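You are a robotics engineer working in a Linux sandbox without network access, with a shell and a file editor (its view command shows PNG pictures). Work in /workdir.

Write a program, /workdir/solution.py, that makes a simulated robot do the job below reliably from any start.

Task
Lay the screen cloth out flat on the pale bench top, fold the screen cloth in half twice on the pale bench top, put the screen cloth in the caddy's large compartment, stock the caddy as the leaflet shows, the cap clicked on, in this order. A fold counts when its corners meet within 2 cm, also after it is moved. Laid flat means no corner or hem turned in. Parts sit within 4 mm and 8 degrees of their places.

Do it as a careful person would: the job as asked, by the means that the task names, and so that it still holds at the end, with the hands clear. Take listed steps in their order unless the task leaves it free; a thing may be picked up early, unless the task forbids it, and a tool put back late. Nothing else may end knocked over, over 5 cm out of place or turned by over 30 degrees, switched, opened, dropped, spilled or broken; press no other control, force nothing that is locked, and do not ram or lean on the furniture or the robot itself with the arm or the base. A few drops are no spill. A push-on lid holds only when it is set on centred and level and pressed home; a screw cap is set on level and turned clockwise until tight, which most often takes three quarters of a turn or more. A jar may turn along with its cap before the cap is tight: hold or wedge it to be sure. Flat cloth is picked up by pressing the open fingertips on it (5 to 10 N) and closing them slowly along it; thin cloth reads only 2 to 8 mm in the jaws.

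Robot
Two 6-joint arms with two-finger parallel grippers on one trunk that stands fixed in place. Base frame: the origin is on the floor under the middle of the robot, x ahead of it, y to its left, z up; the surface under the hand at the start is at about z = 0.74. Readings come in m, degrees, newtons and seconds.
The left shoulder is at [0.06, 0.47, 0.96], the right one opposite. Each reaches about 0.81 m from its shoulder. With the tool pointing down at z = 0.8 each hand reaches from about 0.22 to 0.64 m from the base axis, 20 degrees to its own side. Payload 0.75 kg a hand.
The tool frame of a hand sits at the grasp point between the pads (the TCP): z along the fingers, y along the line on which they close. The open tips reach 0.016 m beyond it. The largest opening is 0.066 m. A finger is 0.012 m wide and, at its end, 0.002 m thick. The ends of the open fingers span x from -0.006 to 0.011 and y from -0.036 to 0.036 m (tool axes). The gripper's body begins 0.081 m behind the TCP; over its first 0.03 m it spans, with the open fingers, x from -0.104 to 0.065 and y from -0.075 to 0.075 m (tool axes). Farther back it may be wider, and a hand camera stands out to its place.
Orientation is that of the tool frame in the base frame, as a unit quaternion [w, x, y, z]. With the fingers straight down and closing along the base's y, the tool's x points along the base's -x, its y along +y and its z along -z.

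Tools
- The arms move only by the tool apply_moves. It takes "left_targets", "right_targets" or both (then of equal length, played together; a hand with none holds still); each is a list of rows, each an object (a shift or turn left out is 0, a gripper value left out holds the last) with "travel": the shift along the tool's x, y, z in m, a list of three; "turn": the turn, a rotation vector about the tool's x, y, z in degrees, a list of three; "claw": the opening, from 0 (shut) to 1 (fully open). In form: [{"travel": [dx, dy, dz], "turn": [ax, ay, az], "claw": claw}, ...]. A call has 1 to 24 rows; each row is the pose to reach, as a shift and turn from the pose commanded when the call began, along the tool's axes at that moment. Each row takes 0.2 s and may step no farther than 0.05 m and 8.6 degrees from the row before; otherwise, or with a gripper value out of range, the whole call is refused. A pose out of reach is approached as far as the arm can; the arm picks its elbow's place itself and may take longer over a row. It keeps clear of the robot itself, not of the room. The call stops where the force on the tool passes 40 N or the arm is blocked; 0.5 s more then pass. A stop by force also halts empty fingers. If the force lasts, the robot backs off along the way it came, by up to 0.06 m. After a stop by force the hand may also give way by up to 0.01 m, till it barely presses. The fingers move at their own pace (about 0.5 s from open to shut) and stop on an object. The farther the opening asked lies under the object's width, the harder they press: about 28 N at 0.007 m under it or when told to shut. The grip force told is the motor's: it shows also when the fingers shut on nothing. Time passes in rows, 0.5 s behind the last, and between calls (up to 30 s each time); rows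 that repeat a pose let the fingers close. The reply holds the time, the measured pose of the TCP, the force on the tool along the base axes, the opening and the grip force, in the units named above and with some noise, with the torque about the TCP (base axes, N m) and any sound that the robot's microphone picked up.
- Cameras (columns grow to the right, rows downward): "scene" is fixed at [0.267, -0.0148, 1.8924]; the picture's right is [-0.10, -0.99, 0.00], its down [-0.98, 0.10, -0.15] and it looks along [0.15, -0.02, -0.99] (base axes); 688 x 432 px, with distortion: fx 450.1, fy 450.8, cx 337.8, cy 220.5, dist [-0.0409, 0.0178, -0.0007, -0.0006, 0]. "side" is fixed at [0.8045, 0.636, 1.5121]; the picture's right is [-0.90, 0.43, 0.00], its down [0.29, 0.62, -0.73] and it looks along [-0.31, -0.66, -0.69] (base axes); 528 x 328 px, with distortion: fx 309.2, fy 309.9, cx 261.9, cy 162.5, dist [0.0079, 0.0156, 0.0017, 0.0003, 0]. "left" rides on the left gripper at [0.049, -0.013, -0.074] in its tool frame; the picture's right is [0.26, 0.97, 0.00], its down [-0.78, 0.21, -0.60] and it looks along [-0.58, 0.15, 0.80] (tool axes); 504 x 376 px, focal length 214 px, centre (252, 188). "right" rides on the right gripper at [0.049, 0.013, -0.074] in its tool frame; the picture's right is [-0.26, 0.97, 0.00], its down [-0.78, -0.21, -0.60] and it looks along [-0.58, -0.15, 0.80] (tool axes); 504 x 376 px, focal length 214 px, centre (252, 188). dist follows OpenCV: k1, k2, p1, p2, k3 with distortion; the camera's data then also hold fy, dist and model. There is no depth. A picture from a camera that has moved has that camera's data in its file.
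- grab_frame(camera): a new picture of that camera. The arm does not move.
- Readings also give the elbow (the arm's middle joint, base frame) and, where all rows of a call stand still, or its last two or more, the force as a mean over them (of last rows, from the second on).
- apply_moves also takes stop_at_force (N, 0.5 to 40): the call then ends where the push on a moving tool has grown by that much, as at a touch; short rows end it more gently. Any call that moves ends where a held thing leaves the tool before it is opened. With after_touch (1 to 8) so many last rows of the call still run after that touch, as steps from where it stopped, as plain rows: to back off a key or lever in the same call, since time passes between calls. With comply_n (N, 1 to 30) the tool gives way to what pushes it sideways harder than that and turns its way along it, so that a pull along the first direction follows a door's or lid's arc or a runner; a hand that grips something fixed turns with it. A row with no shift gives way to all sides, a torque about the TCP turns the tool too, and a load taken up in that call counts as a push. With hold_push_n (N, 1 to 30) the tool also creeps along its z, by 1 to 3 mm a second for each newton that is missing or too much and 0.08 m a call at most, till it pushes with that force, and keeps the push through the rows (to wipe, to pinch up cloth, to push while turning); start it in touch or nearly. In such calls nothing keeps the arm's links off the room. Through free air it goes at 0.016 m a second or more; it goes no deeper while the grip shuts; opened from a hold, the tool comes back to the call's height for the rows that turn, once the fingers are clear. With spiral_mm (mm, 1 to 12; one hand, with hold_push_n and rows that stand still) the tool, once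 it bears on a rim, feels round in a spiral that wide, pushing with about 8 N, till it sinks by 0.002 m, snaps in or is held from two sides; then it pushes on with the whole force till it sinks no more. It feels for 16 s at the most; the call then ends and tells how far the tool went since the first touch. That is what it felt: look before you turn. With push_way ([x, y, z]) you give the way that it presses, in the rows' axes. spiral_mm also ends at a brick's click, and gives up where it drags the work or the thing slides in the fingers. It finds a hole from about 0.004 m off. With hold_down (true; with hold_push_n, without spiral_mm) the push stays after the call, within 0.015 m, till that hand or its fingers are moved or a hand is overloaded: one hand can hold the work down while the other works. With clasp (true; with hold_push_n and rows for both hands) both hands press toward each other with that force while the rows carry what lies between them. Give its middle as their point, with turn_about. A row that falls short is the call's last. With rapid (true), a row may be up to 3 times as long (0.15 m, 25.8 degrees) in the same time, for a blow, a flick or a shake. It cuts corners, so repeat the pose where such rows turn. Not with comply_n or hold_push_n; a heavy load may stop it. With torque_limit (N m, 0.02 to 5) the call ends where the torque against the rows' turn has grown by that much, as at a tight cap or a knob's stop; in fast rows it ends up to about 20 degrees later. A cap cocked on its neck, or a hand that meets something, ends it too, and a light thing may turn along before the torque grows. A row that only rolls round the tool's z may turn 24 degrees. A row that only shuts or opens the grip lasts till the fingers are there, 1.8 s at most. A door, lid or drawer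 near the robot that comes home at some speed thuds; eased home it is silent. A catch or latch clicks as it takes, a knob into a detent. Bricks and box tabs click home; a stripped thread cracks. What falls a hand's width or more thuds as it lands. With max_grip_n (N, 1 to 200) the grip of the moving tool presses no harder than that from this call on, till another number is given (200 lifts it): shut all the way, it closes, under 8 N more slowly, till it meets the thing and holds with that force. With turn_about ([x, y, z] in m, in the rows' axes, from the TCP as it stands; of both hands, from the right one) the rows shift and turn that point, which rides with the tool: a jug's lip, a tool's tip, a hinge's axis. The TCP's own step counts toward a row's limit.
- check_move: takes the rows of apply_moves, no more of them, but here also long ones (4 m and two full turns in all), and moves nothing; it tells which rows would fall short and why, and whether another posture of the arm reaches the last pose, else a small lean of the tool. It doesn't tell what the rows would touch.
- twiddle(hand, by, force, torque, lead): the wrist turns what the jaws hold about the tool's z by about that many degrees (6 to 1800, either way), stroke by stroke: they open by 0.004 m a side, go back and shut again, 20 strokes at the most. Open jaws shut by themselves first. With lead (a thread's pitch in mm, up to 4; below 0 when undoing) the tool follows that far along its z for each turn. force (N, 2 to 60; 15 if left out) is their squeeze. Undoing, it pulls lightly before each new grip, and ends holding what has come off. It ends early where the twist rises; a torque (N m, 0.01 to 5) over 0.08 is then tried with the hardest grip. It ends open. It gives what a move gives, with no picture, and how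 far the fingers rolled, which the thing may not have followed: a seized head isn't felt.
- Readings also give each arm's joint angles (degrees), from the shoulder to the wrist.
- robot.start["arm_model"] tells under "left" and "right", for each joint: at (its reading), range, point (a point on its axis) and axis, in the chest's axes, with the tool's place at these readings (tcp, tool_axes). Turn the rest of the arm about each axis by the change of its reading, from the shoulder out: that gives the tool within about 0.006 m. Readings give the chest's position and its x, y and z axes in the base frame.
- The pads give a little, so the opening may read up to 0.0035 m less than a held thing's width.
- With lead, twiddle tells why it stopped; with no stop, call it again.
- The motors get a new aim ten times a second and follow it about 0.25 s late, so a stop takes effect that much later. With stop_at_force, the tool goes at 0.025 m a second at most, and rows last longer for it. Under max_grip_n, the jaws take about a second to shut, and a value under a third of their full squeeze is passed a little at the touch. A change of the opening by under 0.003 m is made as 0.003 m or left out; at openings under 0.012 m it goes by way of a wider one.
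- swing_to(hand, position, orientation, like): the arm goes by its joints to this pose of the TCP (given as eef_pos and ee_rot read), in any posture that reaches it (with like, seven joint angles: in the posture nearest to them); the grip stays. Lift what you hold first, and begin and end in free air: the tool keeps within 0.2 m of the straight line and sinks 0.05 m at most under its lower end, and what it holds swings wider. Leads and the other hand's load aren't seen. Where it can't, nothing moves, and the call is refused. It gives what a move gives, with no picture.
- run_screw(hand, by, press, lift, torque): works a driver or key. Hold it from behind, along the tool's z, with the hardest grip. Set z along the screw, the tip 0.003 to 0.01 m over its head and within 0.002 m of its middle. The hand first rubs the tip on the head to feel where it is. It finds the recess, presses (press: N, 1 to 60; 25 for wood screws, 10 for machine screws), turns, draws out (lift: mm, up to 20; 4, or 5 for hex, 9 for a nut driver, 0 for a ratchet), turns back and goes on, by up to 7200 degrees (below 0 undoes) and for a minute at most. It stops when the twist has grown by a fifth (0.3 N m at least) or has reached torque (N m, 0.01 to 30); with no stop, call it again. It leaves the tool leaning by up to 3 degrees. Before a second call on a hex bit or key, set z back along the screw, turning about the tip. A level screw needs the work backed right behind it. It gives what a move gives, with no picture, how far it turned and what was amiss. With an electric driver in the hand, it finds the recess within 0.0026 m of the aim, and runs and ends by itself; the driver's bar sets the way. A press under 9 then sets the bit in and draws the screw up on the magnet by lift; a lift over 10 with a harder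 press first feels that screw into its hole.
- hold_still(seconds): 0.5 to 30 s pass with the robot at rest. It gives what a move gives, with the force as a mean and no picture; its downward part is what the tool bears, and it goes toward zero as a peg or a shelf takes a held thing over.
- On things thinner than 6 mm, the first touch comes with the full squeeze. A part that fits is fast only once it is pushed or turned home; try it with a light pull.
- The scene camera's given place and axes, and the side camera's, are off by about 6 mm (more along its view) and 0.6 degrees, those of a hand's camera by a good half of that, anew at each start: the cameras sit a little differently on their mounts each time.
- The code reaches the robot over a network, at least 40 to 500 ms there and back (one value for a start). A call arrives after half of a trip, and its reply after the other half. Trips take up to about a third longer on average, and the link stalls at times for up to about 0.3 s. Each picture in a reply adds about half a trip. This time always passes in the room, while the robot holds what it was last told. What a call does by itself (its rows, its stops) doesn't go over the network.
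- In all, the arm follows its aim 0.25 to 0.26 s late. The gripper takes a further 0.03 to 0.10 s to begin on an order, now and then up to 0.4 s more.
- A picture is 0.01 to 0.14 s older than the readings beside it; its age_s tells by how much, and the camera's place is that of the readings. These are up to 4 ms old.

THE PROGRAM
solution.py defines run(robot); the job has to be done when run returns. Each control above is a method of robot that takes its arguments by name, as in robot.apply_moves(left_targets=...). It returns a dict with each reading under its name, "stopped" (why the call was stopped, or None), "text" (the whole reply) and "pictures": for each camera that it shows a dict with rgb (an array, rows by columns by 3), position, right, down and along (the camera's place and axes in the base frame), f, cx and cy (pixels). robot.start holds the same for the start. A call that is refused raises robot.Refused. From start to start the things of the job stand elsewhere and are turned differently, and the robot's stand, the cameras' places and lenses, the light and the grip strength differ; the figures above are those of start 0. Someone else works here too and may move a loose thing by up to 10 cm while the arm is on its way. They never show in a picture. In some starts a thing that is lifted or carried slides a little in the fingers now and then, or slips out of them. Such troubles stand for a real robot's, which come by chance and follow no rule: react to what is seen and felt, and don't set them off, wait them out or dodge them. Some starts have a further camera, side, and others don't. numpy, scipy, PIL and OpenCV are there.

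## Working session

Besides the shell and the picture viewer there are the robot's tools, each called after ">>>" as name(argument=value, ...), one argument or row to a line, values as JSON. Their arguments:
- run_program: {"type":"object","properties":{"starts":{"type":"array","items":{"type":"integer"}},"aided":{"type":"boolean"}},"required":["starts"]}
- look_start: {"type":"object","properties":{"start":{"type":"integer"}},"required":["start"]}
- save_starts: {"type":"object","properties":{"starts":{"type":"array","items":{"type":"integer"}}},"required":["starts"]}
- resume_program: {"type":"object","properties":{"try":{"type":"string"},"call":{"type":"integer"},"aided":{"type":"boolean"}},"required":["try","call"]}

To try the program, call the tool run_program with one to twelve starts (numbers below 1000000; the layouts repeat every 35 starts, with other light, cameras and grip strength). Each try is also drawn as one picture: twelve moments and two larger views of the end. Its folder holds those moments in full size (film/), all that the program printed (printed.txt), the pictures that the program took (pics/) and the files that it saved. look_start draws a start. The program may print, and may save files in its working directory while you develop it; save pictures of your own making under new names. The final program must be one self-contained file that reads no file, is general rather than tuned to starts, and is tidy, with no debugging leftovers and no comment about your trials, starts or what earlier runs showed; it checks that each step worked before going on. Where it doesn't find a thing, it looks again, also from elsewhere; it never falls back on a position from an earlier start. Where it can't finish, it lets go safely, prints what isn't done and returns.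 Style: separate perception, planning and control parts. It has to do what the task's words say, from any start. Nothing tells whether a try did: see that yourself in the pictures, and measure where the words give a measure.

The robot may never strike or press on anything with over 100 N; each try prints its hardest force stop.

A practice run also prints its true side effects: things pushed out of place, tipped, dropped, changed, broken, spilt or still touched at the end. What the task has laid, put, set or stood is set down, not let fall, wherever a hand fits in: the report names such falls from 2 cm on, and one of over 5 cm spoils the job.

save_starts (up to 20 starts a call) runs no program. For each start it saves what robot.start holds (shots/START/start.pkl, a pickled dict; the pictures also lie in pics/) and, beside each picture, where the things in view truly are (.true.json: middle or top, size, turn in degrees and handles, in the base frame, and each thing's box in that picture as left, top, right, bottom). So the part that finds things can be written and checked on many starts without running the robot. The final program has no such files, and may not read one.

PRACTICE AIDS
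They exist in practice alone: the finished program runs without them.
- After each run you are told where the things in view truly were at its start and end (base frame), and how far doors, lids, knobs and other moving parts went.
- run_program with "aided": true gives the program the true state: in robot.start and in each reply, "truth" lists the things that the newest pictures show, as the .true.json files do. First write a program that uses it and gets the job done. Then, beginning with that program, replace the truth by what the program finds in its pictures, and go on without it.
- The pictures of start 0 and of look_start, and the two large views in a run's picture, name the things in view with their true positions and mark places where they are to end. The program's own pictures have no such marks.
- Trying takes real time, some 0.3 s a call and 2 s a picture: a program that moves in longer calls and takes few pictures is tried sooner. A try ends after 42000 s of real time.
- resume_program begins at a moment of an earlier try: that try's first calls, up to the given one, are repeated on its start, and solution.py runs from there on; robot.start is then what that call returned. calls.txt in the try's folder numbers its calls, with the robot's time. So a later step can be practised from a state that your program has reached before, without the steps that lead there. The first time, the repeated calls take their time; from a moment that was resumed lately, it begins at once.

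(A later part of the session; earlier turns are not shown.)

```bash
cd /workdir; cat src/50_control.py src/60_setup.py src/70_run.py
```

```text
# ======================================================================================
# Control: soft arms that follow true poses
# ======================================================================================

ROW_TIME, ROWS_PER_CALL = 0.2, 24
ROW_SHIFT, ROW_TURN = 0.048, 8.2


def quaternion(axes):
    x, y, z, w = Rotation.from_matrix(axes).as_quat()
    return [float(w), float(x), float(y), float(z)]


def eased(count):
    """Shares of a way after each of count rows, with a soft start and stop."""
    t = np.arange(1, count + 1) / count
    return t - 0.6 * np.sin(2 * np.pi * t) / (2 * np.pi)


def rows_needed(start, goal, speed):
    turn = np.degrees(length(turn_vector(start.axes.T @ goal.axes)))
    return int(np.ceil(1.6 * max(length(goal.place - start.place) / (speed * ROW_TIME), turn / 7.0, 0.6)))


def straight(start, goal, speed=0.15, count=None):
    """Poses that take the fingertips along a straight line."""
    turn = turn_vector(start.axes.T @ goal.axes)
    return [Pose.with_tip(start.tip + t * (goal.tip - start.tip), start.axes @ turn_matrix(t * turn))
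            for t in eased(count or rows_needed(start, goal, speed))]


def around(side, start, goal, speed=0.2):
    """Poses that take the hand round its shoulder, never twisting the wrist past its stop."""
    def coordinates(pose):
        reach = pose.place - SHOULDER[side]
        axes = rot_z(-heading(reach)) @ pose.axes
        axis = np.cross(-UP, axes[:, 2])
        lean = unit(axis) * np.arctan2(length(axis), -axes[2, 2])
        twist = heading((turn_matrix(-lean) @ axes @ FINGERS_DOWN)[:, 0])
        return np.r_[heading(reach), length(reach[:2]), reach[2], twist, lean]

    def pose_at(c):
        return Pose(SHOULDER[side] + at_height(c[1] * direction(c[0]), c[2]),
                    rot_z(c[0]) @ turn_matrix(c[4:]) @ rot_z(c[3]) @ FINGERS_DOWN)

    first, change = coordinates(start), coordinates(goal) - coordinates(start)
    fine = [pose_at(first + t * change) for t in np.linspace(0, 1, 9)]
    count = int(np.ceil(sum(rows_needed(a, b, speed) - 0.5 for a, b in zip(fine, fine[1:]))))
    return [pose_at(first + t * change) for t in eased(count)]


class Arm:
    """One arm: its errors, where it was told to be, and where the motors say it is."""

    def __init__(self, side):
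        self.side, self.errors = side, ArmErrors(side)
        self.joints = self.command = self.aim = None
        self.way, self.trim = np.ones(6), np.zeros(6)
        self.width = self.opening = FULL_OPENING
        self.force, self.in_step, self.misses = np.zeros(3), False, 0

    def update(self, reply):
        w, x, y, z = reply[self.side + "_ee_rot"]
        read = Pose(np.array(reply[self.side + "_eef_pos"]), Rotation.from_quat([x, y, z, w]).as_matrix())
        self.joints, self.width = inverse(self.side, read), reply[self.side + "_gripper_width"]
        self.force = np.array(reply.get(self.side + "_mean force", reply[self.side + "_contact_force"]))

    @property
    def pose(self):
        return self.errors.true_pose(self.joints)

    @property
    def goal(self):
        return self.errors.true_pose(self.aim)

    def lag(self):
        """By how much each joint stays off its command, from weight and from friction."""
        shoulder, elbow, wrist = gravity_levers(self.aim)
        sag = np.array([0, 3.0 * shoulder, 1.6 * elbow, 0, 1.2 * wrist, 0])
        friction = np.array([0.13, 0.17 + 1.7 * shoulder, 0.45, 0.08, 0.2, 0.18])
        return sag - friction * self.way + self.trim

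    def command_for(self, pose):
        """Take aim at a true pose and give the pose to command for it."""
        aim = self.errors.motor_angles(pose)
        self.way = np.clip(self.way + (aim - self.aim) / 0.08, -1, 1)
        self.aim = aim
        return forward(self.side, aim - self.lag())

    def lost_command(self):
        """After a stop, the commanded pose is the measured one."""
        self.aim, self.way, self.in_step = self.joints.copy(), np.zeros(6), False
        self.command = forward(self.side, self.aim)


class Rig:
    """The robot: moves in true poses, and pictures with true camera poses."""

    def __init__(self, robot):
        self.robot, self.arms = robot, {side: Arm(side) for side in SIDES}
        self.scene_pose, self.reply, self.heard = None, None, ""
        self.take(robot.start)
        for arm in self.arms.values():
            arm.lost_command()

    def take(self, reply):
        self.reply, self.heard = reply, self.heard + str(reply.get("heard") or "")
        for arm in self.arms.values():
            arm.update(reply)
        return reply

    @property
    def errors(self):
        return {side: arm.errors for side, arm in self.arms.items()}

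    def swing(self, side, pose):
        """Go to a pose through free air; this also makes the commanded pose known exactly."""
        arm = self.arms[side]
        for short in (0.0, 0.01, 0.03):
            arm.trim, arm.in_step = np.zeros(6), True
            arm.command = arm.command_for(pose.shifted(short * unit(SHOULDER[side] - pose.place)))
            try:
                if self.take(self.robot.swing_to(hand=side, position=arm.command.place.tolist(),
                                                 orientation=quaternion(arm.command.axes)))["stopped"]:
                    arm.lost_command()
                return
            except self.robot.Refused:
                log('REFUSED swing', side, traceback.format_exc()[-300:])  #D
                arm.lost_command()
        raise Mishap(f"the {side} arm cannot get to its pose")

    def play(self, paths, openings=None, **options):
        """Follow a list of true poses with each hand named; openings gives widths, one or one a row."""
        openings = openings or {}
        count = max([len(path) for path in paths.values()] + [np.size(widths) for widths in openings.values()])
        padded = lambda items: list(items) + [items[-1]] * (count - len(items))
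        sides = [side for side in SIDES if side in paths or side in openings]
        commands = {side: [self.arms[side].command_for(pose) for pose in padded(paths[side])] if side in paths
                    else [self.arms[side].command] * count for side in sides}
        widths = {side: padded(np.atleast_1d(openings[side])) for side in openings}
        steps, last = [], {side: self.arms[side].command for side in sides}
        for i in range(count):
            pieces = max(self.pieces(last[side], commands[side][i]) for side in sides)
            for k in range(1, pieces + 1):
                steps.append({side: (self.between(last[side], commands[side][i], k / pieces),
                                     widths[side][i] if side in widths else None) for side in sides})
            last = {side: commands[side][i] for side in sides}
        size = int(np.ceil(len(steps) / np.ceil(len(steps) / ROWS_PER_CALL)))
        for first in range(0, len(steps), size):
            chunk = steps[first:first + size]
            rows = {side + "_targets": [self.row(self.arms[side], *step[side]) for step in chunk] for side in sides}
            reply = self.take(self.robot.apply_moves(**rows, **options))
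            for side in sides:
                self.arms[side].command, width = chunk[-1][side]
                if width is not None:
                    self.arms[side].opening = width
                if reply["stopped"]:
                    self.arms[side].lost_command()
            if reply["stopped"]:
                break
        return reply

    @staticmethod
    def pieces(start, goal):
        turn = np.degrees(length(turn_vector(start.axes.T @ goal.axes)))
        return int(max(length(goal.place - start.place) / ROW_SHIFT, turn / ROW_TURN)) + 1

    @staticmethod
    def between(start, goal, share):
        return Pose(start.place + share * (goal.place - start.place),
                    start.axes @ turn_matrix(share * turn_vector(start.axes.T @ goal.axes)))

    @staticmethod
    def row(arm, pose, width):
        row = {"travel": arm.command.local(pose.place).tolist(),
               "turn": np.degrees(turn_vector(arm.command.axes.T @ pose.axes)).tolist()}
        if width is not None:
            row["claw"] = float(np.clip(width / FULL_OPENING, 0, 1))
        return row

    def move(self, side, *poses, speed=0.15, opening=None, **options):
        """Go straight through the poses, one after the other."""
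        stations = [self.arms[side].goal, *poses]
        path = [pose for a, b in zip(stations, stations[1:]) for pose in straight(a, b, speed)]
        return self.play({side: path}, None if opening is None else {side: opening}, **options)

    def glide(self, goals, speed=0.15, openings=None, **options):
        """Take each hand named straight to its goal, all in the same time."""
        count = max(rows_needed(self.arms[side].goal, goal, speed) for side, goal in goals.items())
        return self.play({side: straight(self.arms[side].goal, goal, count=count) for side, goal in goals.items()},
                         openings, **options)

    def travel(self, goals, speed=0.25, openings=None):
        """Take each hand named round its shoulder to its goal, clear of the other arm."""
        paths = transit({side: arm.goal for side, arm in self.arms.items()}, goals, speed)
        if paths is None:
            for side in SIDES:
                self.play({side: around(side, self.arms[side].goal, stowed(side), speed)})
            paths = transit({side: arm.goal for side, arm in self.arms.items()}, goals, speed)
        if paths is None:
            raise Mishap("the arms are in each other's way")
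        return self.play(paths, openings)

    def resume(self, side):
        """After a stop or a move that fell short, make the commanded pose known again."""
        self.swing(side, self.arms[side].pose.shifted(UP * 0.01))

    def withdraw(self, side):
        """Draw the hand back along its fingers to a safe height."""
        arm = self.arms[side]
        if arm.pose.tip[2] < SAFE_Z - 0.018:
            self.move(side, drawn_back(arm.goal))
        if not arm.in_step or length(arm.pose.tip - arm.goal.tip) > 0.006:
            self.resume(side)
            if arm.pose.tip[2] < SAFE_Z - 0.018:
                self.move(side, drawn_back(arm.goal))

    def stow(self, *sides):
        for side in sides:
            self.withdraw(side)
        away = [side for side in sides if length(self.arms[side].goal.place - stowed(side).place) > 0.02]
        if away:
            self.travel({side: stowed(side) for side in away}, speed=0.3)

    def fetch(self, side, pose, opening):
        """Bring one empty hand to a pose in free air, with the other out of the way."""
        self.stow(*(other for other in SIDES if other != side))
        self.withdraw(side)
        self.travel({side: pose}, openings={side: opening})
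        self.withdraw(side)

    def settle(self, side, tolerance=0.001, tries=3):
        """In free air, trim the command until the hand is at its goal."""
        arm = self.arms[side]
        for _ in range(tries):
            if length(arm.pose.tip - arm.goal.tip) < tolerance:
                break
            error = arm.aim - arm.joints
            turned = (error * arm.way < 0) & (abs(error) > 0.1)
            arm.trim -= np.where(turned, 0.0, error * (abs(error) > 0.03))
            arm.way = np.where(turned, np.sign(error), arm.way)
            self.play({side: [arm.goal] * 2})

    def ease_down(self, side, pose):
        """Come down to a pose in free air by small steps, trimming the command after each."""
        arm = self.arms[side]
        for height in (0.007, 0.0035, 0.0):
            self.play({side: straight(arm.goal, pose.shifted(UP * height), speed=0.04) + [pose.shifted(UP * height)]})
            arm.trim -= np.clip(0.8 * (arm.aim - arm.joints), -0.4, 0.4)

    def grip(self, openings, rows=3, **options):
        """Take the fingers of each hand named to a width, evenly over some rows."""
        widths = {side: np.linspace(self.arms[side].width, width, rows + 1)[1:] for side, width in openings.items()}
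        return self.play({}, widths, **options)

    def look(self, camera, frames=1):
        pictures = [self.robot.grab_frame(camera=camera)["pictures"][camera] for _ in range(frames)]
        view = View({**pictures[-1], "rgb": np.mean([picture["rgb"] for picture in pictures], axis=0, dtype=np.float32)})
        if camera in SIDES:
            axes = view.pose.axes @ CAMERA_AXES[camera].T
            view.joints = inverse(camera, Pose(view.pose.place - axes @ CAMERA_PLACE[camera], axes))
            arm = self.arms[camera]
            view.pose, view.hidden = arm.errors.camera_pose(view.joints), finger_mask(view, arm.errors.camera_on_hand(), arm.width)
        elif self.scene_pose is not None:
            view.pose = self.scene_pose
        return view


# ======================================================================================
# The job: getting ready
# ======================================================================================

SURVEY_POSES = {        # azimuth, reach, height, lean, twist
    "left": [(58, 0.42, 0.97, 0, -20), (48, 0.54, 0.95, 0, 30), (45, 0.62, 0.94, 25, -30), (35, 0.48, 0.94, -10, -60),
             (20, 0.42, 0.94, 0, 60), (25, 0.32, 0.95, 10, 0), (60, 0.56, 0.94, 20, -70), (38, 0.46, 0.98, -15, 70)],
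    "right": [(50, 0.40, 0.97, 0, -20), (48, 0.54, 0.95, 0, 30), (45, 0.62, 0.94, 25, -30), (28, 0.52, 0.92, -10, -50),
              (10, 0.50, 0.92, 0, 60), (25, 0.32, 0.92, 10, 0), (30, 0.56, 0.90, 15, -70), (35, 0.44, 0.96, -15, 70)]}


def get_ready(rig):
    """Clear the scene camera's view and calibrate the cameras and arms on the bench top."""
    for side in SIDES:
        here = rig.arms[side].pose
        rig.swing(side, Pose(at_height(here.place, max(here.place[2], 1.0)), hand_axes(0)))
    rig.travel({side: stowed(side) for side in SIDES}, openings={side: FULL_OPENING for side in SIDES})
    scene, views = rig.look("scene", 3), {side: [] for side in SIDES}
    given = scene.pose
    for attempt in range(2):
        for side in SIDES:
            for azimuth, reach, z, lean, twist in SURVEY_POSES[side]:
                rig.travel({side: polar_pose(side, azimuth - 6 * attempt, reach - 0.04 * attempt, z, lean, twist)})
                views[side].append(rig.look(side))
            rig.travel({side: stowed(side)})
        scene.pose, errors = given, {side: ArmErrors(side) for side in SIDES}
        misfit = calibrate(scene, views, errors)
        if misfit < 6:
            rig.scene_pose = scene.pose
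            for side in SIDES:
                rig.arms[side].errors = errors[side]
            return scene
    raise Trouble("the cameras could not be calibrated on the bench top")


# ======================================================================================
# The job: from start to end
# ======================================================================================

def still_to_do(bench, done):
    """What is not done, in words."""
    return ([name for name, _, _ in CLOTH_STEPS if name not in done]
            + [f"put the {part.name} in its place" for part in STOCKING_ORDER if not bench or part not in bench.seated])


def wind_down(rig, bench):
    """Set down whatever is still held and take the hands away."""
    try:
        if bench:
            put_down_anyhow(rig, bench)
        rig.stow(*SIDES)
    except Trouble as trouble:
        print(f"The hands could not be taken away: {trouble}.")


def run(robot):
    rig, bench, done = Rig(robot), None, []
    rig = begin(robot)  #D
    try:
        bench = find_bench(rig, get_ready(rig))
        checkpoint(rig, 'ready')  #D
        for part in PARTS:
            search(rig, bench, part)
        put_cloth_away(rig, bench, done)
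        stock_caddy(rig, bench)
        look_at_cloth(rig, bench)
        if not lies_in_caddy(bench):
            done.pop()
    except Trouble as trouble:
        log('TROUBLE', traceback.format_exc())  #D
        print(f"Stopped: {trouble}.")
        wind_down(rig, bench)
    left = still_to_do(bench, done)
    log('END', left, 'real %.0f' % (time.time() - T0))  #D
    print(f"Not done: {'; '.join(left)}." if left else "The job is done.")
```

```bash
cd /workdir/runs; for s in 0 2 8 9 11 15 16 18 20; do echo "== $s"; grep -B2 'STEP lay the' 055_start$s/log.txt | cut -c1-220; done; cd ../dev; python3 z.py 4 '055_start8/c257*.pkl' '055_start9/c248*.pkl' '055_start16/c373*.pkl' '055_start0/c274*.pkl' '055_start8/c278*.pkl' '055_start9/c269*.pkl' '055_start16/c394*.pkl' '055_start0/c295*.pkl' '055_start11/c313*.pkl' '055_start11/c361*.pkl' '055_start9/c318*.pkl' '055_start0/c344*.pkl'
```

```text
== 0
[274 t654] f11 corners [[577, -248, 748], [289, -266, 742], [270, 28, 741], [564, 45, 747]] gaps [289, 413, 293, 295, 415, 295] open 1.0 top 0.748 
[274 t654] f11 area 0.997 sides [290.1, 290.7, 285.9, 290.3] bulge [4.3, 3.0, 2.2, 5.8] miss [3.6, 2.9, 3.4, 4.1] FLAT
[274 t654] STEP lay the cloth out flat True [296.1, 296.8]
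== 2
[260 t597] f12 corners [[266, 33, 747], [275, -252, 752], [554, -270, 741], [550, 23, 741]] gaps [285, 418, 284, 280, 389, 293] open 0.96 top 0.752 
[260 t597] f12 area 0.962 sides [285.0, 274.9, 287.3, 276.8] bulge [9.3, 7.0, 7.1, 2.7] miss [0.1, 6.2, 0.7, 6.1] FLAT
[260 t597] STEP lay the cloth out flat True [293.1, 297.1]
== 8
[257 t601] f10 corners [[562, 45, 745], [278, -18, 753], [337, -295, 757], [620, -244, 741]] gaps [291, 408, 295, 283, 410, 288] open 0.98 top 0.757 
[257 t601] f10 area 0.982 sides [287.2, 281.3, 284.1, 291.1] bulge [5.8, 3.1, 4.7, 5.1] miss [4.5, 6.0, 3.7, 4.7] FLAT
[257 t601] STEP lay the cloth out flat True [295.2, 296.2]
== 9
[248 t545] f12 corners [[577, 48, 748], [291, 1, 746], [337, -290, 744], [624, -226, 741]] gaps [290, 415, 278, 295, 403, 294] open 0.97 top 0.751 
[248 t545] f12 area 0.959 sides [282.1, 289.1, 285.6, 274.6] bulge [3.7, 6.5, 4.5, 4.6] miss [3.4, 5.8, 2.4, 5.7] FLAT
[248 t545] STEP lay the cloth out flat True [294.2, 295.8]
== 11
[292 t598] f14 corners [[572, 104, 741], [285, 85, 748], [299, -208, 741], [589, -179, 741]] gaps [288, 415, 284, 293, 403, 291] open 0.99 top 0.75 
[292 t598] f14 area 0.980 sides [280.2, 288.0, 286.2, 280.6] bulge [5.4, 5.8, 5.9, 5.3] miss [5.4, 6.9, 2.8, 4.1] FLAT
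[292 t598] STEP lay the cloth out flat True [294.9, 297.3]
== 15
[216 t446] f9 corners [[266, 12, 745], [556, 41, 741], [587, -247, 741], [299, -284, 741]] gaps [291, 412, 298, 290, 414, 290] open 0.99 top 0.748 
[216 t446] f9 area 0.985 sides [285.4, 292.2, 285.0, 285.9] bulge [2.3, 5.8, 3.5, 6.5] miss [1.1, 1.9, 2.3, 7.8] FLAT
[216 t446] STEP lay the cloth out flat True [295.3, 296.4]
== 16
[373 t868] f16 corners [[266, -33, 746], [330, -322, 741], [608, -265, 746], [545, 23, 741]] gaps [296, 413, 285, 284, 407, 295] open 0.98 top 0.753 
[373 t868] f16 area 0.982 sides [283.1, 292.1, 280.7, 288.8] bulge [5.0, 2.8, 3.9, 9.4] miss [2.5, 3.2, 3.1, 2.4] FLAT
[373 t868] STEP lay the cloth out flat True [295.0, 298.2]
== 18
[338 t760] f14 corners [[312, -188, 744], [606, -193, 741], [610, 101, 744], [322, 99, 743]] gaps [294, 415, 287, 294, 407, 288] open 0.96 top 0.75 
[338 t760] f14 area 0.969 sides [284.4, 285.8, 288.1, 280.7] bulge [9.0, 2.2, 3.5, 3.2] miss [6.6, 4.4, 2.5, 0.4] FLAT
[338 t760] STEP lay the cloth out flat True [292.7, 295.7]
== 20
[188 t373] f7 corners [[570, -246, 741], [561, 44, 741], [273, 41, 746], [285, -254, 741]] gaps [290, 413, 285, 288, 406, 295] open 0.98 top 0.753 
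[188 t373] f7 area 0.975 sides [281.0, 288.5, 280.1, 286.9] bulge [4.9, 4.3, 3.8, 6.6] miss [2.2, 5.4, 3.3, 5.0] FLAT
[188 t373] STEP lay the cloth out flat True [292.4, 295.8]
```

View /workdir/view/a.png

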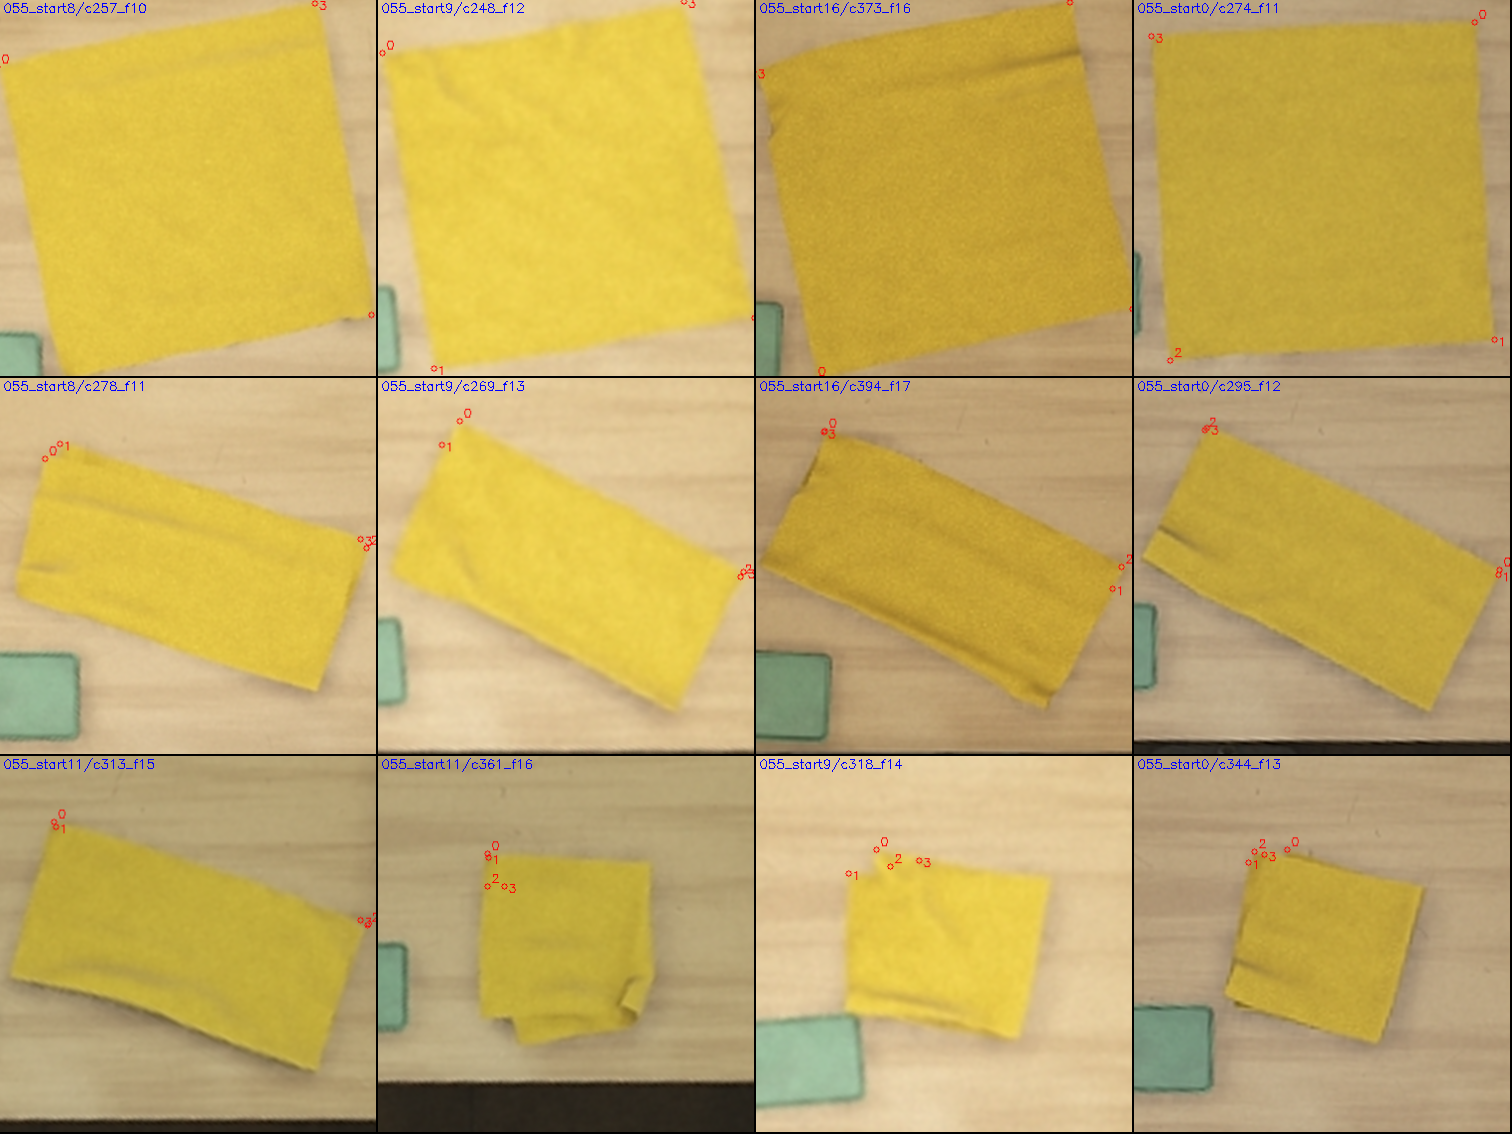

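```bash
cd /workdir; grep -n "start_no" -A4 dev/t9.py | head -12; grep -h variant runs/054_start*/log.txt | head -3; cat dev/dry.py dev/d10.py; sed -n 1,150p src/24_bench.py
```

```text
3:def start_no():
4-    m=re.search(r'start(\d+)',os.getcwd()); return int(m[1]) if m else None
5-def peek(rig):
6-    rig.robot.grab_frame(camera='right'); return tc()*1000
7-def trace(rig,tag,order,way,sides=('right',),pic=None):
--
101:        bench=find_bench(rig,get_ready(rig)); checkpoint(rig,'ready'); n=int(1e4*abs(robot.start['left_eef_pos'][1]+robot.start['right_eef_pos'][0])) if start_no() is None else start_no(); log('variant',n%4,os.getcwd())
102-        for part in PARTS: search(rig,bench,part)
103-        look_at_cloth(rig,bench); lay_flat(rig,bench); log('STEP lay the cloth out flat',lies_flat(bench.cloth),mm(bench.cloth.box())); stage_hook(rig,bench,1)
104-        experiments(rig,bench,n); stock_caddy(rig,bench); log('ALL STOCKED')
105-    except Exception: log(traceback.format_exc())
[44 t95] variant 1 /workdir/runs/054_start1
[44 t107] variant 2 /workdir/runs/054_start10
[44 t94] variant 2 /workdir/runs/054_start14
# kinematic stand-in for catching bugs: imports /workdir/solution.py
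import sys,os,importlib.util,numpy as np
os.makedirs('/tmp/dry',exist_ok=True); os.chdir('/tmp/dry'); open('log.txt','w').close()
sp=importlib.util.spec_from_file_location('S','/workdir/solution.py'); S=importlib.util.module_from_spec(sp); sys.modules['S']=S; sp.loader.exec_module(S)
class Fake:
    class Refused(Exception): pass
    def __init__(s):
        s.p={k:S.stowed(k) for k in S.SIDES}; s.w={k:0.066 for k in S.SIDES}; s.t=0; s.C=[[0.28,0.03,0.741],[0.574,0.03,0.741],[0.574,-0.264,0.741],[0.28,-0.264,0.741]]; s.start=s.r()
    def r(s):
        d=dict(t=s.t,stopped=None,text='',truth=[dict(name='screen cloth',own_corners=s.C,top_z=0.75,lies_open=1)])
        for k in S.SIDES:
            p=S.forward(k,S.RIG[0].arms[k].aim) if S.RIG[0] and S.RIG[0].robot._r is s else s.p[k]
            d.update({k+'_eef_pos':p.place.tolist(),k+'_ee_rot':S.quaternion(p.axes),k+'_gripper_width':max(s.w[k],0.0032),k+'_contact_force':[0,0,0]})
        return d
    def apply_moves(s,**kw):
        for k in S.SIDES:
            rows=kw.get(k+'_targets')
            if rows:
                assert len(rows)<=24; n=len(rows)
                for r in rows: s.w[k]=r.get('claw',s.w[k]/0.066)*0.066
        s.t+=0.2*n+0.9; return s.r()
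    def swing_to(s,**kw): s.t+=1.5; return s.r()
    def hold_still(s,seconds): s.t+=seconds; return s.r()
    def grab_frame(s,camera):
        p=S.stowed('left'); a=p.axes@S.CAMERA_AXES['left']
        return {**s.r(),'pictures':{camera:dict(rgb=np.zeros((376,504,3),np.uint8),position=p.place,right=a[:,0],down=a[:,1],along=a[:,2],f=214,cx=252,cy=188)}}
def bench_at(dx=0,dy=0):
    b=S.Bench.__new__(S.Bench); b.corner=np.array([0.25+dx,0.48+dy]); b.tray=S.replace(S.TRAY,middle=np.array([0.33+dx,0.18+dy])); b.caddy=S.replace(S.CADDY,middle=np.array([0.5+dx,-0.435+dy])); b.cloth=None
    b.loose={S.BRUSH:S.resting(S.BRUSH,b.tray.middle,0.744)}; b.seated=[]; b.failed={p:[] for p in S.PARTS}; b.fold_faces=None; return b
def rect(m,way,l,w): return S.Outline(np.array(m)+np.array([[l/2,w/2],[-l/2,w/2],[-l/2,-w/2],[l/2,-w/2]])@S.rot_z(way)[:2,:2].T)
def make():
    S.RIG[0]=None; rig=S.begin(Fake()); rig.scene_pose=S.stowed('left')
    for a in rig.arms.values(): a.in_step=True
    return rig
from dry import *
import traceback,time
for dx,dy in ((0,0),(0.05,0.1),(-0.05,-0.05),(0.05,-0.05),(0,0.1)):
    rig=make(); b=bench_at(dx,dy); b.cloth=rect((0.43+dx,-0.12+dy),0,0.294,0.294); st=[-2]; last=[None]
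    def rel(f):
        def g(rig,s): last[0]=np.mean([rig.arms[k].pose.tip[:2] for k in ([s] if isinstance(s,str) else s)],0); return f(rig,s)
        return g
    if not hasattr(S,'_r'): S._r=(S.release,S.slip_out)
    S.release,S.slip_out=map(rel,S._r)
    def look(rig,b):
        rig.stow(*S.SIDES); st[0]+=1
        if st[0]>0: b.cloth=rect(last[0]-0.055*b.fold_faces,S.heading(b.fold_faces),0.145,0.294 if st[0]==1 else 0.147)
    S.look_at_cloth=look; t=time.time(); S.log('=====',dx,dy)
    try: S.put_cloth_away(rig,b,[])
    except Exception: S.log(traceback.format_exc())
    S.log('cpu',time.time()-t)
print(''.join(l[:200] for l in open('log.txt') if not any(k in l for k in (' TR ','pinched','hold','site','CHECK','LAYERS','ridge','WOULD'))))


# ======================================================================================
# Perception: the caddy's sockets, and what is known of the bench
# ======================================================================================

BENCH_WIDTH, WIDTH_IN_USE = 1.24, 1.06      # leads lie along the right end
LINING = 0.004                    # the floors of the tray and the caddy lie this high above the bench
TRAY = Solid(np.zeros(2), BENCH_Z + 0.018, half=(0.04, 0.125))
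CADDY = Solid(np.zeros(2), BENCH_Z + 0.036, half=(0.14, 0.106))
COMPARTMENT = Solid(np.array([-0.036, 0.0]), BENCH_Z + LINING, half=(0.1, 0.101))
SOCKETS = {     # from left to right as the leaflet has them: place in the caddy, height and middle radius of the rim
    BOTTLE: ((0.103, 0.0762), 0.0357, 0.021), BRUSH: ((0.103, 0.0282), 0.0357, 0.0103),
    TUBE: ((0.103, -0.0148), 0.0357, 0.0155), BULB: ((0.103, -0.072), 0.0252, 0.0175)}
TRUNK = [Solid(np.zeros(2), 0.843, half=(0.16, 0.284)), Solid(np.zeros(2), 0.808, half=(0.189, 0.5)),
         *(Solid(SHOULDER[side][:2], 0.885, 0.121) for side in SIDES)]      # what the arms keep clear of by themselves
COLLAR = 0.103                    # the height on the bottle of the collar over which the cap goes
CAP_SEAT = 0.0925                 # the height on the bottle of the cap's lower edge when it is on


def rim_points(caddy, part, wider=0.0):
    place, height, radius = SOCKETS[part]
    circle = np.array([direction(angle) for angle in range(0, 360, 8)])
    return at_height(caddy.place(place) + (radius + wider) * circle, BENCH_Z + height)


def rim_in_view(view, caddy, part):
    """Which points of a socket's rim the picture shows."""
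    pixels = view.project(rim_points(caddy, part))
    return view.inside(pixels, 3) & (sample(view.hidden, pixels) == 0)


def fit_sockets(view, caddy, part, empty):
    """The caddy moved to where the empty sockets' rims shine, one of them best; and how clearly that one shows."""
    shade = np.log(blur(view.rgb.mean(2), 0.6) + 4)
    moved = lambda x: replace(caddy, middle=caddy.middle + x)

    def shine(box, which):
        hole, inner, outer, beside = (sample(shade, view.project(rim_points(box, which, wider)))
                                      for wider in (-0.0022, -0.0008, 0.0008, 0.0022))
        steps = (inner - hole).clip(-0.1, 0.3) + (outer - beside).clip(-0.1, 0.3)
        return (steps * rim_in_view(view, box, which)).mean()

    everywhere = itertools.product(np.arange(-0.015, 0.0151, 0.0015), repeat=2)
    rough = max(everywhere, key=lambda x: sum(shine(moved(x), which) for which in empty))
    best = moved(climb(lambda x: shine(moved(x), part), rough, [0.001, 0.001]))
    return best, shine(best, part)


class Bench:
    """What is known of the bench top and the things on it."""

    def __init__(self, scene):
        self.corner = find_bench_corner(scene)
        self.tray = self.caddy = self.cloth = None
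        self.fold_faces = None                              # the direction from the cloth's middle to its last fold
        self.loose, self.seated = {}, []
        self.failed = {part: [] for part in PARTS}          # the ways to handle each part that have not worked
        self.update(scene)

    def place(self, back, right):
        """The point so far behind the bench's front edge and so far from its left edge."""
        return self.corner + [back, -right]

    def floor_at(self, places):
        """The height on which a part would rest; 0 off the part of the bench that is in use."""
        places = np.asarray(places)[..., :2]
        in_use = (abs(places - self.place(0.23, WIDTH_IN_USE / 2)) < [0.23, WIDTH_IN_USE / 2]).all(-1)
        lined = sum(box.beside(places) < 0 for box in (self.tray, self.caddy) if box)
        return in_use * (BENCH_Z + LINING * lined)

    def compartment(self):
        return replace(COMPARTMENT, middle=self.caddy.place(COMPARTMENT.middle), yaw=self.caddy.yaw)

    def seat(self, part):
        """The part in its place in the caddy."""
        foot = at_height(self.caddy.place(SOCKETS[BOTTLE if part is CAP else part][0]), BENCH_Z + LINING)
        return Sighting(part, foot + (part is CAP) * CAP_SEAT * UP, UP)

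    def without_seated(self, view, but=None):
        for part in self.seated:
            view = view if part is but else hide(view, self.seat(part), margin=4)
        return view

    def in_seat(self, view, part):
        """The part, if a picture from close by shows it in its place."""
        seat = self.seat(part)
        seen = fit_seated(self.without_seated(view, but=part) if part is not CAP else view, seat, CADDY.top)
        log('in_seat', part.name, mm(seen.middle - seat.middle), 'tilt %.1f score %.2f' % (seen.tilt, seen.score), true_part(RIG[0], part))  #D
        shot(view, 'seat', seen.pieces())  #D
        return seen if seen.score > 0.42 and length(seen.middle - seat.middle) < 0.007 and seen.tilt < 7 else None

    def work_area(self, margin=0.0):
        """The part of the bench that the work on the cloth needs."""
        return Solid(self.place(0.25, 0.68), 0, margin, (0.3, 0.34))

    def in_the_way(self):
        """The loose parts that stand in the work area or by the cloth."""
        near_cloth = lambda sighting: self.cloth is not None and self.cloth.depth(sighting.balls()).max() > -0.045
        return [part for part, sighting in self.loose.items() if (part is not BRUSH or not self.tray.beside(sighting.foot) < 0)
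                and (self.work_area().beside(sighting.middle) < 0 or near_cloth(sighting))]

    def note_caddy(self, caddy):
        self.caddy = replace(caddy, yaw=wrap(caddy.yaw, 180))

    def update_boxes(self, view, only_missing=False):
        """Look for the caddy and the tray. The slim brush is too faint from afar, but its ring is on the tray."""
        tray, caddy = find_box(view, TRAY, "tray", self.floor_at), find_box(view, CADDY, "grey", self.floor_at)
        is_news = lambda seen, known: seen and (not known or not only_missing and length(seen.middle - known.middle) > 0.012)
        if is_news(caddy, self.caddy):
            self.note_caddy(caddy)
        if is_news(tray, self.tray):
            if not self.tray or BRUSH in self.loose and length(self.loose[BRUSH].foot[:2] - self.tray.middle) < 0.02:
                self.loose[BRUSH] = resting(BRUSH, tray.middle, BENCH_Z + LINING)
            self.tray = tray

    def update(self, scene):
        """Take in a picture of the scene camera."""
        self.update_boxes(scene)
        self.scene = scene  #D
        self.cloth = see_cloth(scene, self.floor_at)
        wanted = [part for part in PARTS if part is not BRUSH and part not in self.seated]
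        self.loose.update(find_parts(self.without_seated(scene), self.floor_at, wanted, self.loose, least=0.2))

    def update_from_hand(self, view, part):
        """Look for a part in a picture of a hand's camera."""
        wanted = [other for other in ([BOTTLE] if part is CAP else []) + [part] if other not in self.seated]
        found = find_parts(self.without_seated(view), self.floor_at, wanted, self.loose, least=0.33)
        for q, f in found.items(): log('hand sees', q.name, mm(f.foot), 'tilt %.0f col %.2f crisp %.2f' % (f.tilt, f.score, crispness(view, f, 2)), true_part(RIG[0], q))  #D
        self.loose.update(found)
        return found.get(part)

    def fixtures(self):
        """The robot's trunk, the leaflet that leans away at the back, the wall on the right, and the leads."""
        back = [Solid(self.place(depth + 0.3, BENCH_WIDTH / 2), BENCH_Z + top, half=(0.3, BENCH_WIDTH / 2))
                for depth, top in ((0.475, 0.07), (0.51, 0.15), (0.55, 0.3))]
        return TRUNK + back + [Solid(self.place(0.3, BENCH_WIDTH + 0.3), 2.0, half=(1.0, 0.3)),
                               Solid(self.place(0.45, 1.15), BENCH_Z + 0.012, half=(0.21, 0.07))]

    def caddy_solids(self):
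        caddy = self.caddy
        return caddy.hollow(BENCH_Z + LINING) + [Solid(caddy.place((0.0655, 0)), caddy.top, 0.0015, (0, caddy.half[1]), caddy.yaw)] + [
            Solid(caddy.place(place), BENCH_Z + height, radius + 0.001) for place, height, radius in SOCKETS.values()]

    def standing(self, without=()):
        sightings = [sighting for sighting in (*self.loose.values(), *map(self.seat, self.seated)) if sighting.part not in without]
        return [solid for sighting in sightings for solid in sighting.solids()]

    def solids(self, without=()):
        return self.fixtures() + self.tray.hollow(BENCH_Z + LINING) + self.caddy_solids() + self.standing(without)
```

```bash
cd /workdir; cat src/30_plan_base.py; grep -n "def hand_axes" -A8 src/10_geometry.py; grep -n "def reach_left" -A10 src/*.py; grep -n "LIMITS\|RANGE" src/10_geometry.py; grep -n "def find_bench" -A22 src/62_part_jobs.py; grep -n "def clear_room" -A22 src/62_part_jobs.py
```

```text
# ======================================================================================
# Planning: reach, room and ways through free air
# ======================================================================================

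JOINT_LIMITS = np.array([[-165, 165], [-98, 67.5], [20, 170], [-120, 120], [12, 120], [-168, 168]])
SAFE_Z = BENCH_Z + 0.16           # empty fingertips at this height pass over all that stands near


def reach_left(errors, pose):
    """How many degrees the tightest joint has to spare at a pose; negative out of reach."""
    joints = errors.motor_angles(pose)
    return float(min((joints - JOINT_LIMITS[:, 0]).min(), (JOINT_LIMITS[:, 1] - joints).min()))


def ball_box(low, high, radius):
    """Balls (x, y, z, radius) that fill a box."""
    ticks = [np.linspace(a + radius, b - radius, int(np.ceil((b - a) / radius / 1.3))) for a, b in zip(low, high)]
    return np.array([[*centre, radius * 1.1] for centre in itertools.product(*ticks)])


HAND_BALLS = np.vstack([ball_box([-0.042, -0.075, -0.125], [0.042, 0.075, -0.081], 0.02),
                        ball_box([-0.04, -0.04, -0.2], [0.04, 0.04, -0.125], 0.035),
                        ball_box([-0.116, -0.026, -0.145], [-0.04, 0.026, -0.085], 0.025),
                        ball_box([0.03, -0.03, -0.11], [0.068, 0.03, -0.066], 0.018), [[0, 0, -HAND, 0.042]]])


def hand_balls(pose, opening):
    """The hand as balls (x, y, z, radius) in the base frame. The fingers taper towards their tips."""
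    rise = np.array([0.002, 0.008, 0.015, 0.024, 0.035, 0.048, 0.063, 0.08])
    radius = 0.002 + 0.19 * rise
    fingers = [np.c_[TIP[0] + edge * 0.004 + 0 * rise, sign * (opening / 2 + radius), TIP[2] - rise, radius]
               for sign in (-1, 1) for edge in (-1, 1)]
    balls = np.vstack([*fingers, HAND_BALLS])
    return np.c_[pose.point(balls[:, :3]), balls[:, 3]]


def arm_balls(side, pose, opening=FULL_OPENING):
    joints, wrist = inverse(side, pose), pose.place - HAND * pose.axes[:, 2]
    elbow = SHOULDER[side] + rot_z(MIRROR[side] * joints[0]) @ rot_y(joints[1]) @ UPPER_ARM
    return np.vstack([hand_balls(pose, opening), np.c_[np.linspace(wrist, elbow, 7), np.full(7, 0.042)]])


def arms_apart(poses):
    left, right = (arm_balls(side, poses[side]) for side in SIDES)
    return float((cdist(left[:, :3], right[:, :3]) - left[:, 3:] - right[:, 3]).min())


def clearance(balls, solids):
    """The least distance between the balls and the solids, as far as it is under 0.03."""
    low, high = (balls[:, :3] - balls[:, 3:]).min(0), (balls[:, :3] + balls[:, 3:]).max(0)
    middle, extent = (low + high)[:2] / 2, length(high[:2] - low[:2]) / 2
    near = [solid for solid in solids if solid.top > low[2] - 0.03
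            and np.hypot(*(solid.middle[:2] - middle)) < extent + np.hypot(*solid.half) + solid.radius + 0.03]
    return min([float((solid.distance(balls[:, :3]) - balls[:, 3]).min()) for solid in near], default=0.03)


def polar_pose(side, azimuth, reach, z, lean=0.0, twist=0.0):
    """A pose at an azimuth (towards the robot's middle) and a reach from the shoulder."""
    yaw = MIRROR[side] * azimuth
    return Pose(at_height(SHOULDER[side][:2] + reach * direction(yaw), z),
                hand_axes(yaw, lean) @ rot_z(-MIRROR[side] * twist))


def stowed(side):
    """Over the robot's own base, where the hand hides nothing of the bench."""
    return polar_pose(side, 88, 0.24, 1.04)


def paths_apart(paths):
    """The least distance between the arms as they follow their paths row by row."""
    count = max(len(path) for path in paths.values())
    return min(arms_apart({side: path[min(row, len(path) - 1)] for side, path in paths.items()}) for row in range(count))


def transit(starts, goals, speed):
    """Paths that take the hands to their goals, one waiting for the other where they would meet."""
    paths = {side: around(side, starts[side], goals[side], speed) if side in goals else [starts[side]] for side in SIDES}
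    options = [paths] + [{**paths, side: [starts[side]] * wait + paths[side]} for wait in (4, 8, 16, 32) for side in goals]
    for option in options:
        if paths_apart(option) > 0.015:
            return {side: option[side] for side in goals}
    return None
71:def hand_axes(yaw, lean=0.0):
72-    """Tool axes with the fingers down, leaning towards the heading yaw, and closing across it."""
73-    return rot_z(yaw) @ rot_y(-lean) @ FINGERS_DOWN
74-
75-
76-@dataclass
77-class Pose:
78-    place: np.ndarray
79-    axes: np.ndarray
src/30_plan_base.py:11:def reach_left(errors, pose):
src/30_plan_base.py-12-    """How many degrees the tightest joint has to spare at a pose; negative out of reach."""
src/30_plan_base.py-13-    joints = errors.motor_angles(pose)
src/30_plan_base.py-14-    return float(min((joints - JOINT_LIMITS[:, 0]).min(), (JOINT_LIMITS[:, 1] - joints).min()))
src/30_plan_base.py-15-
src/30_plan_base.py-16-
src/30_plan_base.py-17-def ball_box(low, high, radius):
src/30_plan_base.py-18-    """Balls (x, y, z, radius) that fill a box."""
src/30_plan_base.py-19-    ticks = [np.linspace(a + radius, b - radius, int(np.ceil((b - a) / radius / 1.3))) for a, b in zip(low, high)]
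src/30_plan_base.py-20-    return np.array([[*centre, radius * 1.1] for centre in itertools.product(*ticks)])
src/30_plan_base.py-21-
25:def find_bench(rig, scene):
26-    """The bench with the caddy and the tray on it; what the scene camera does not show, the hands' cameras look for."""
27-    bench, views = Bench(scene), hand_views(rig, 1.05)
28-    while not (bench.caddy and bench.tray):
29-        view = next(views, None)
30-        if view is None:
31-            raise Trouble("the caddy and the tray cannot both be found")
32-        bench.update_boxes(view, only_missing=True)
33-        survey(rig, bench)
34-    return bench
35-
36-
37-def search(rig, bench, part):
38-    """If it is not known where a part is, look for it from above and then with the hands' cameras."""
39-    if part not in bench.loose:
40-        survey(rig, bench)
41-    return part in bench.loose or any(bench.update_from_hand(view, part) for view in hand_views(rig))
42-
43-
44-def locate(rig, bench, part):
45-    if not search(rig, bench, part):
46-        raise Trouble(f"the {part.name} cannot be found")
47-    return bench.loose[part]
102:def clear_room(rig, bench):
103-    """Stand the parts aside that are in the way of the work on the cloth."""
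104-    left_out = []
105-    for _ in range(12):
106-        survey(rig, bench)
107-        in_way = [part for part in bench.in_the_way() if part not in left_out]
108-        if not in_way:
109-            break
110-        part = max(in_way, key=lambda part: bench.loose[part].middle[1])
111-        here, keep_out = bench.loose[part].middle[:2], [bench.work_area(0.09)]
112-        no_nearer = [Solid(here - [0, 1], 0, half=(1, 1.05))]
113-        if not (shift_part(rig, bench, part, keep_out, lambda spots: length(spots - here) - spots[:, 1])
114-                or shift_part(rig, bench, part, no_nearer, lambda spots: length(spots - SHOULDER["left"][:2]))):
115-            left_out.append(part)
116-
117-
118-def stock_part(rig, bench, part):
119-    """Put one part in its place, by way of the middle of the bench if the right hand cannot reach it."""
120-    relay = lambda spots: length(spots - [bench.corner[0] + 0.14, -0.06])
121-    for _ in range(12):
122-        survey(rig, bench)
123-        sighting, rig.heard = locate(rig, bench, part), ""
124-        plan = sighting.standing and plan_transfer(rig.errors["right"], bench, sighting, [bench.seat(part)], bench.failed[part])
```

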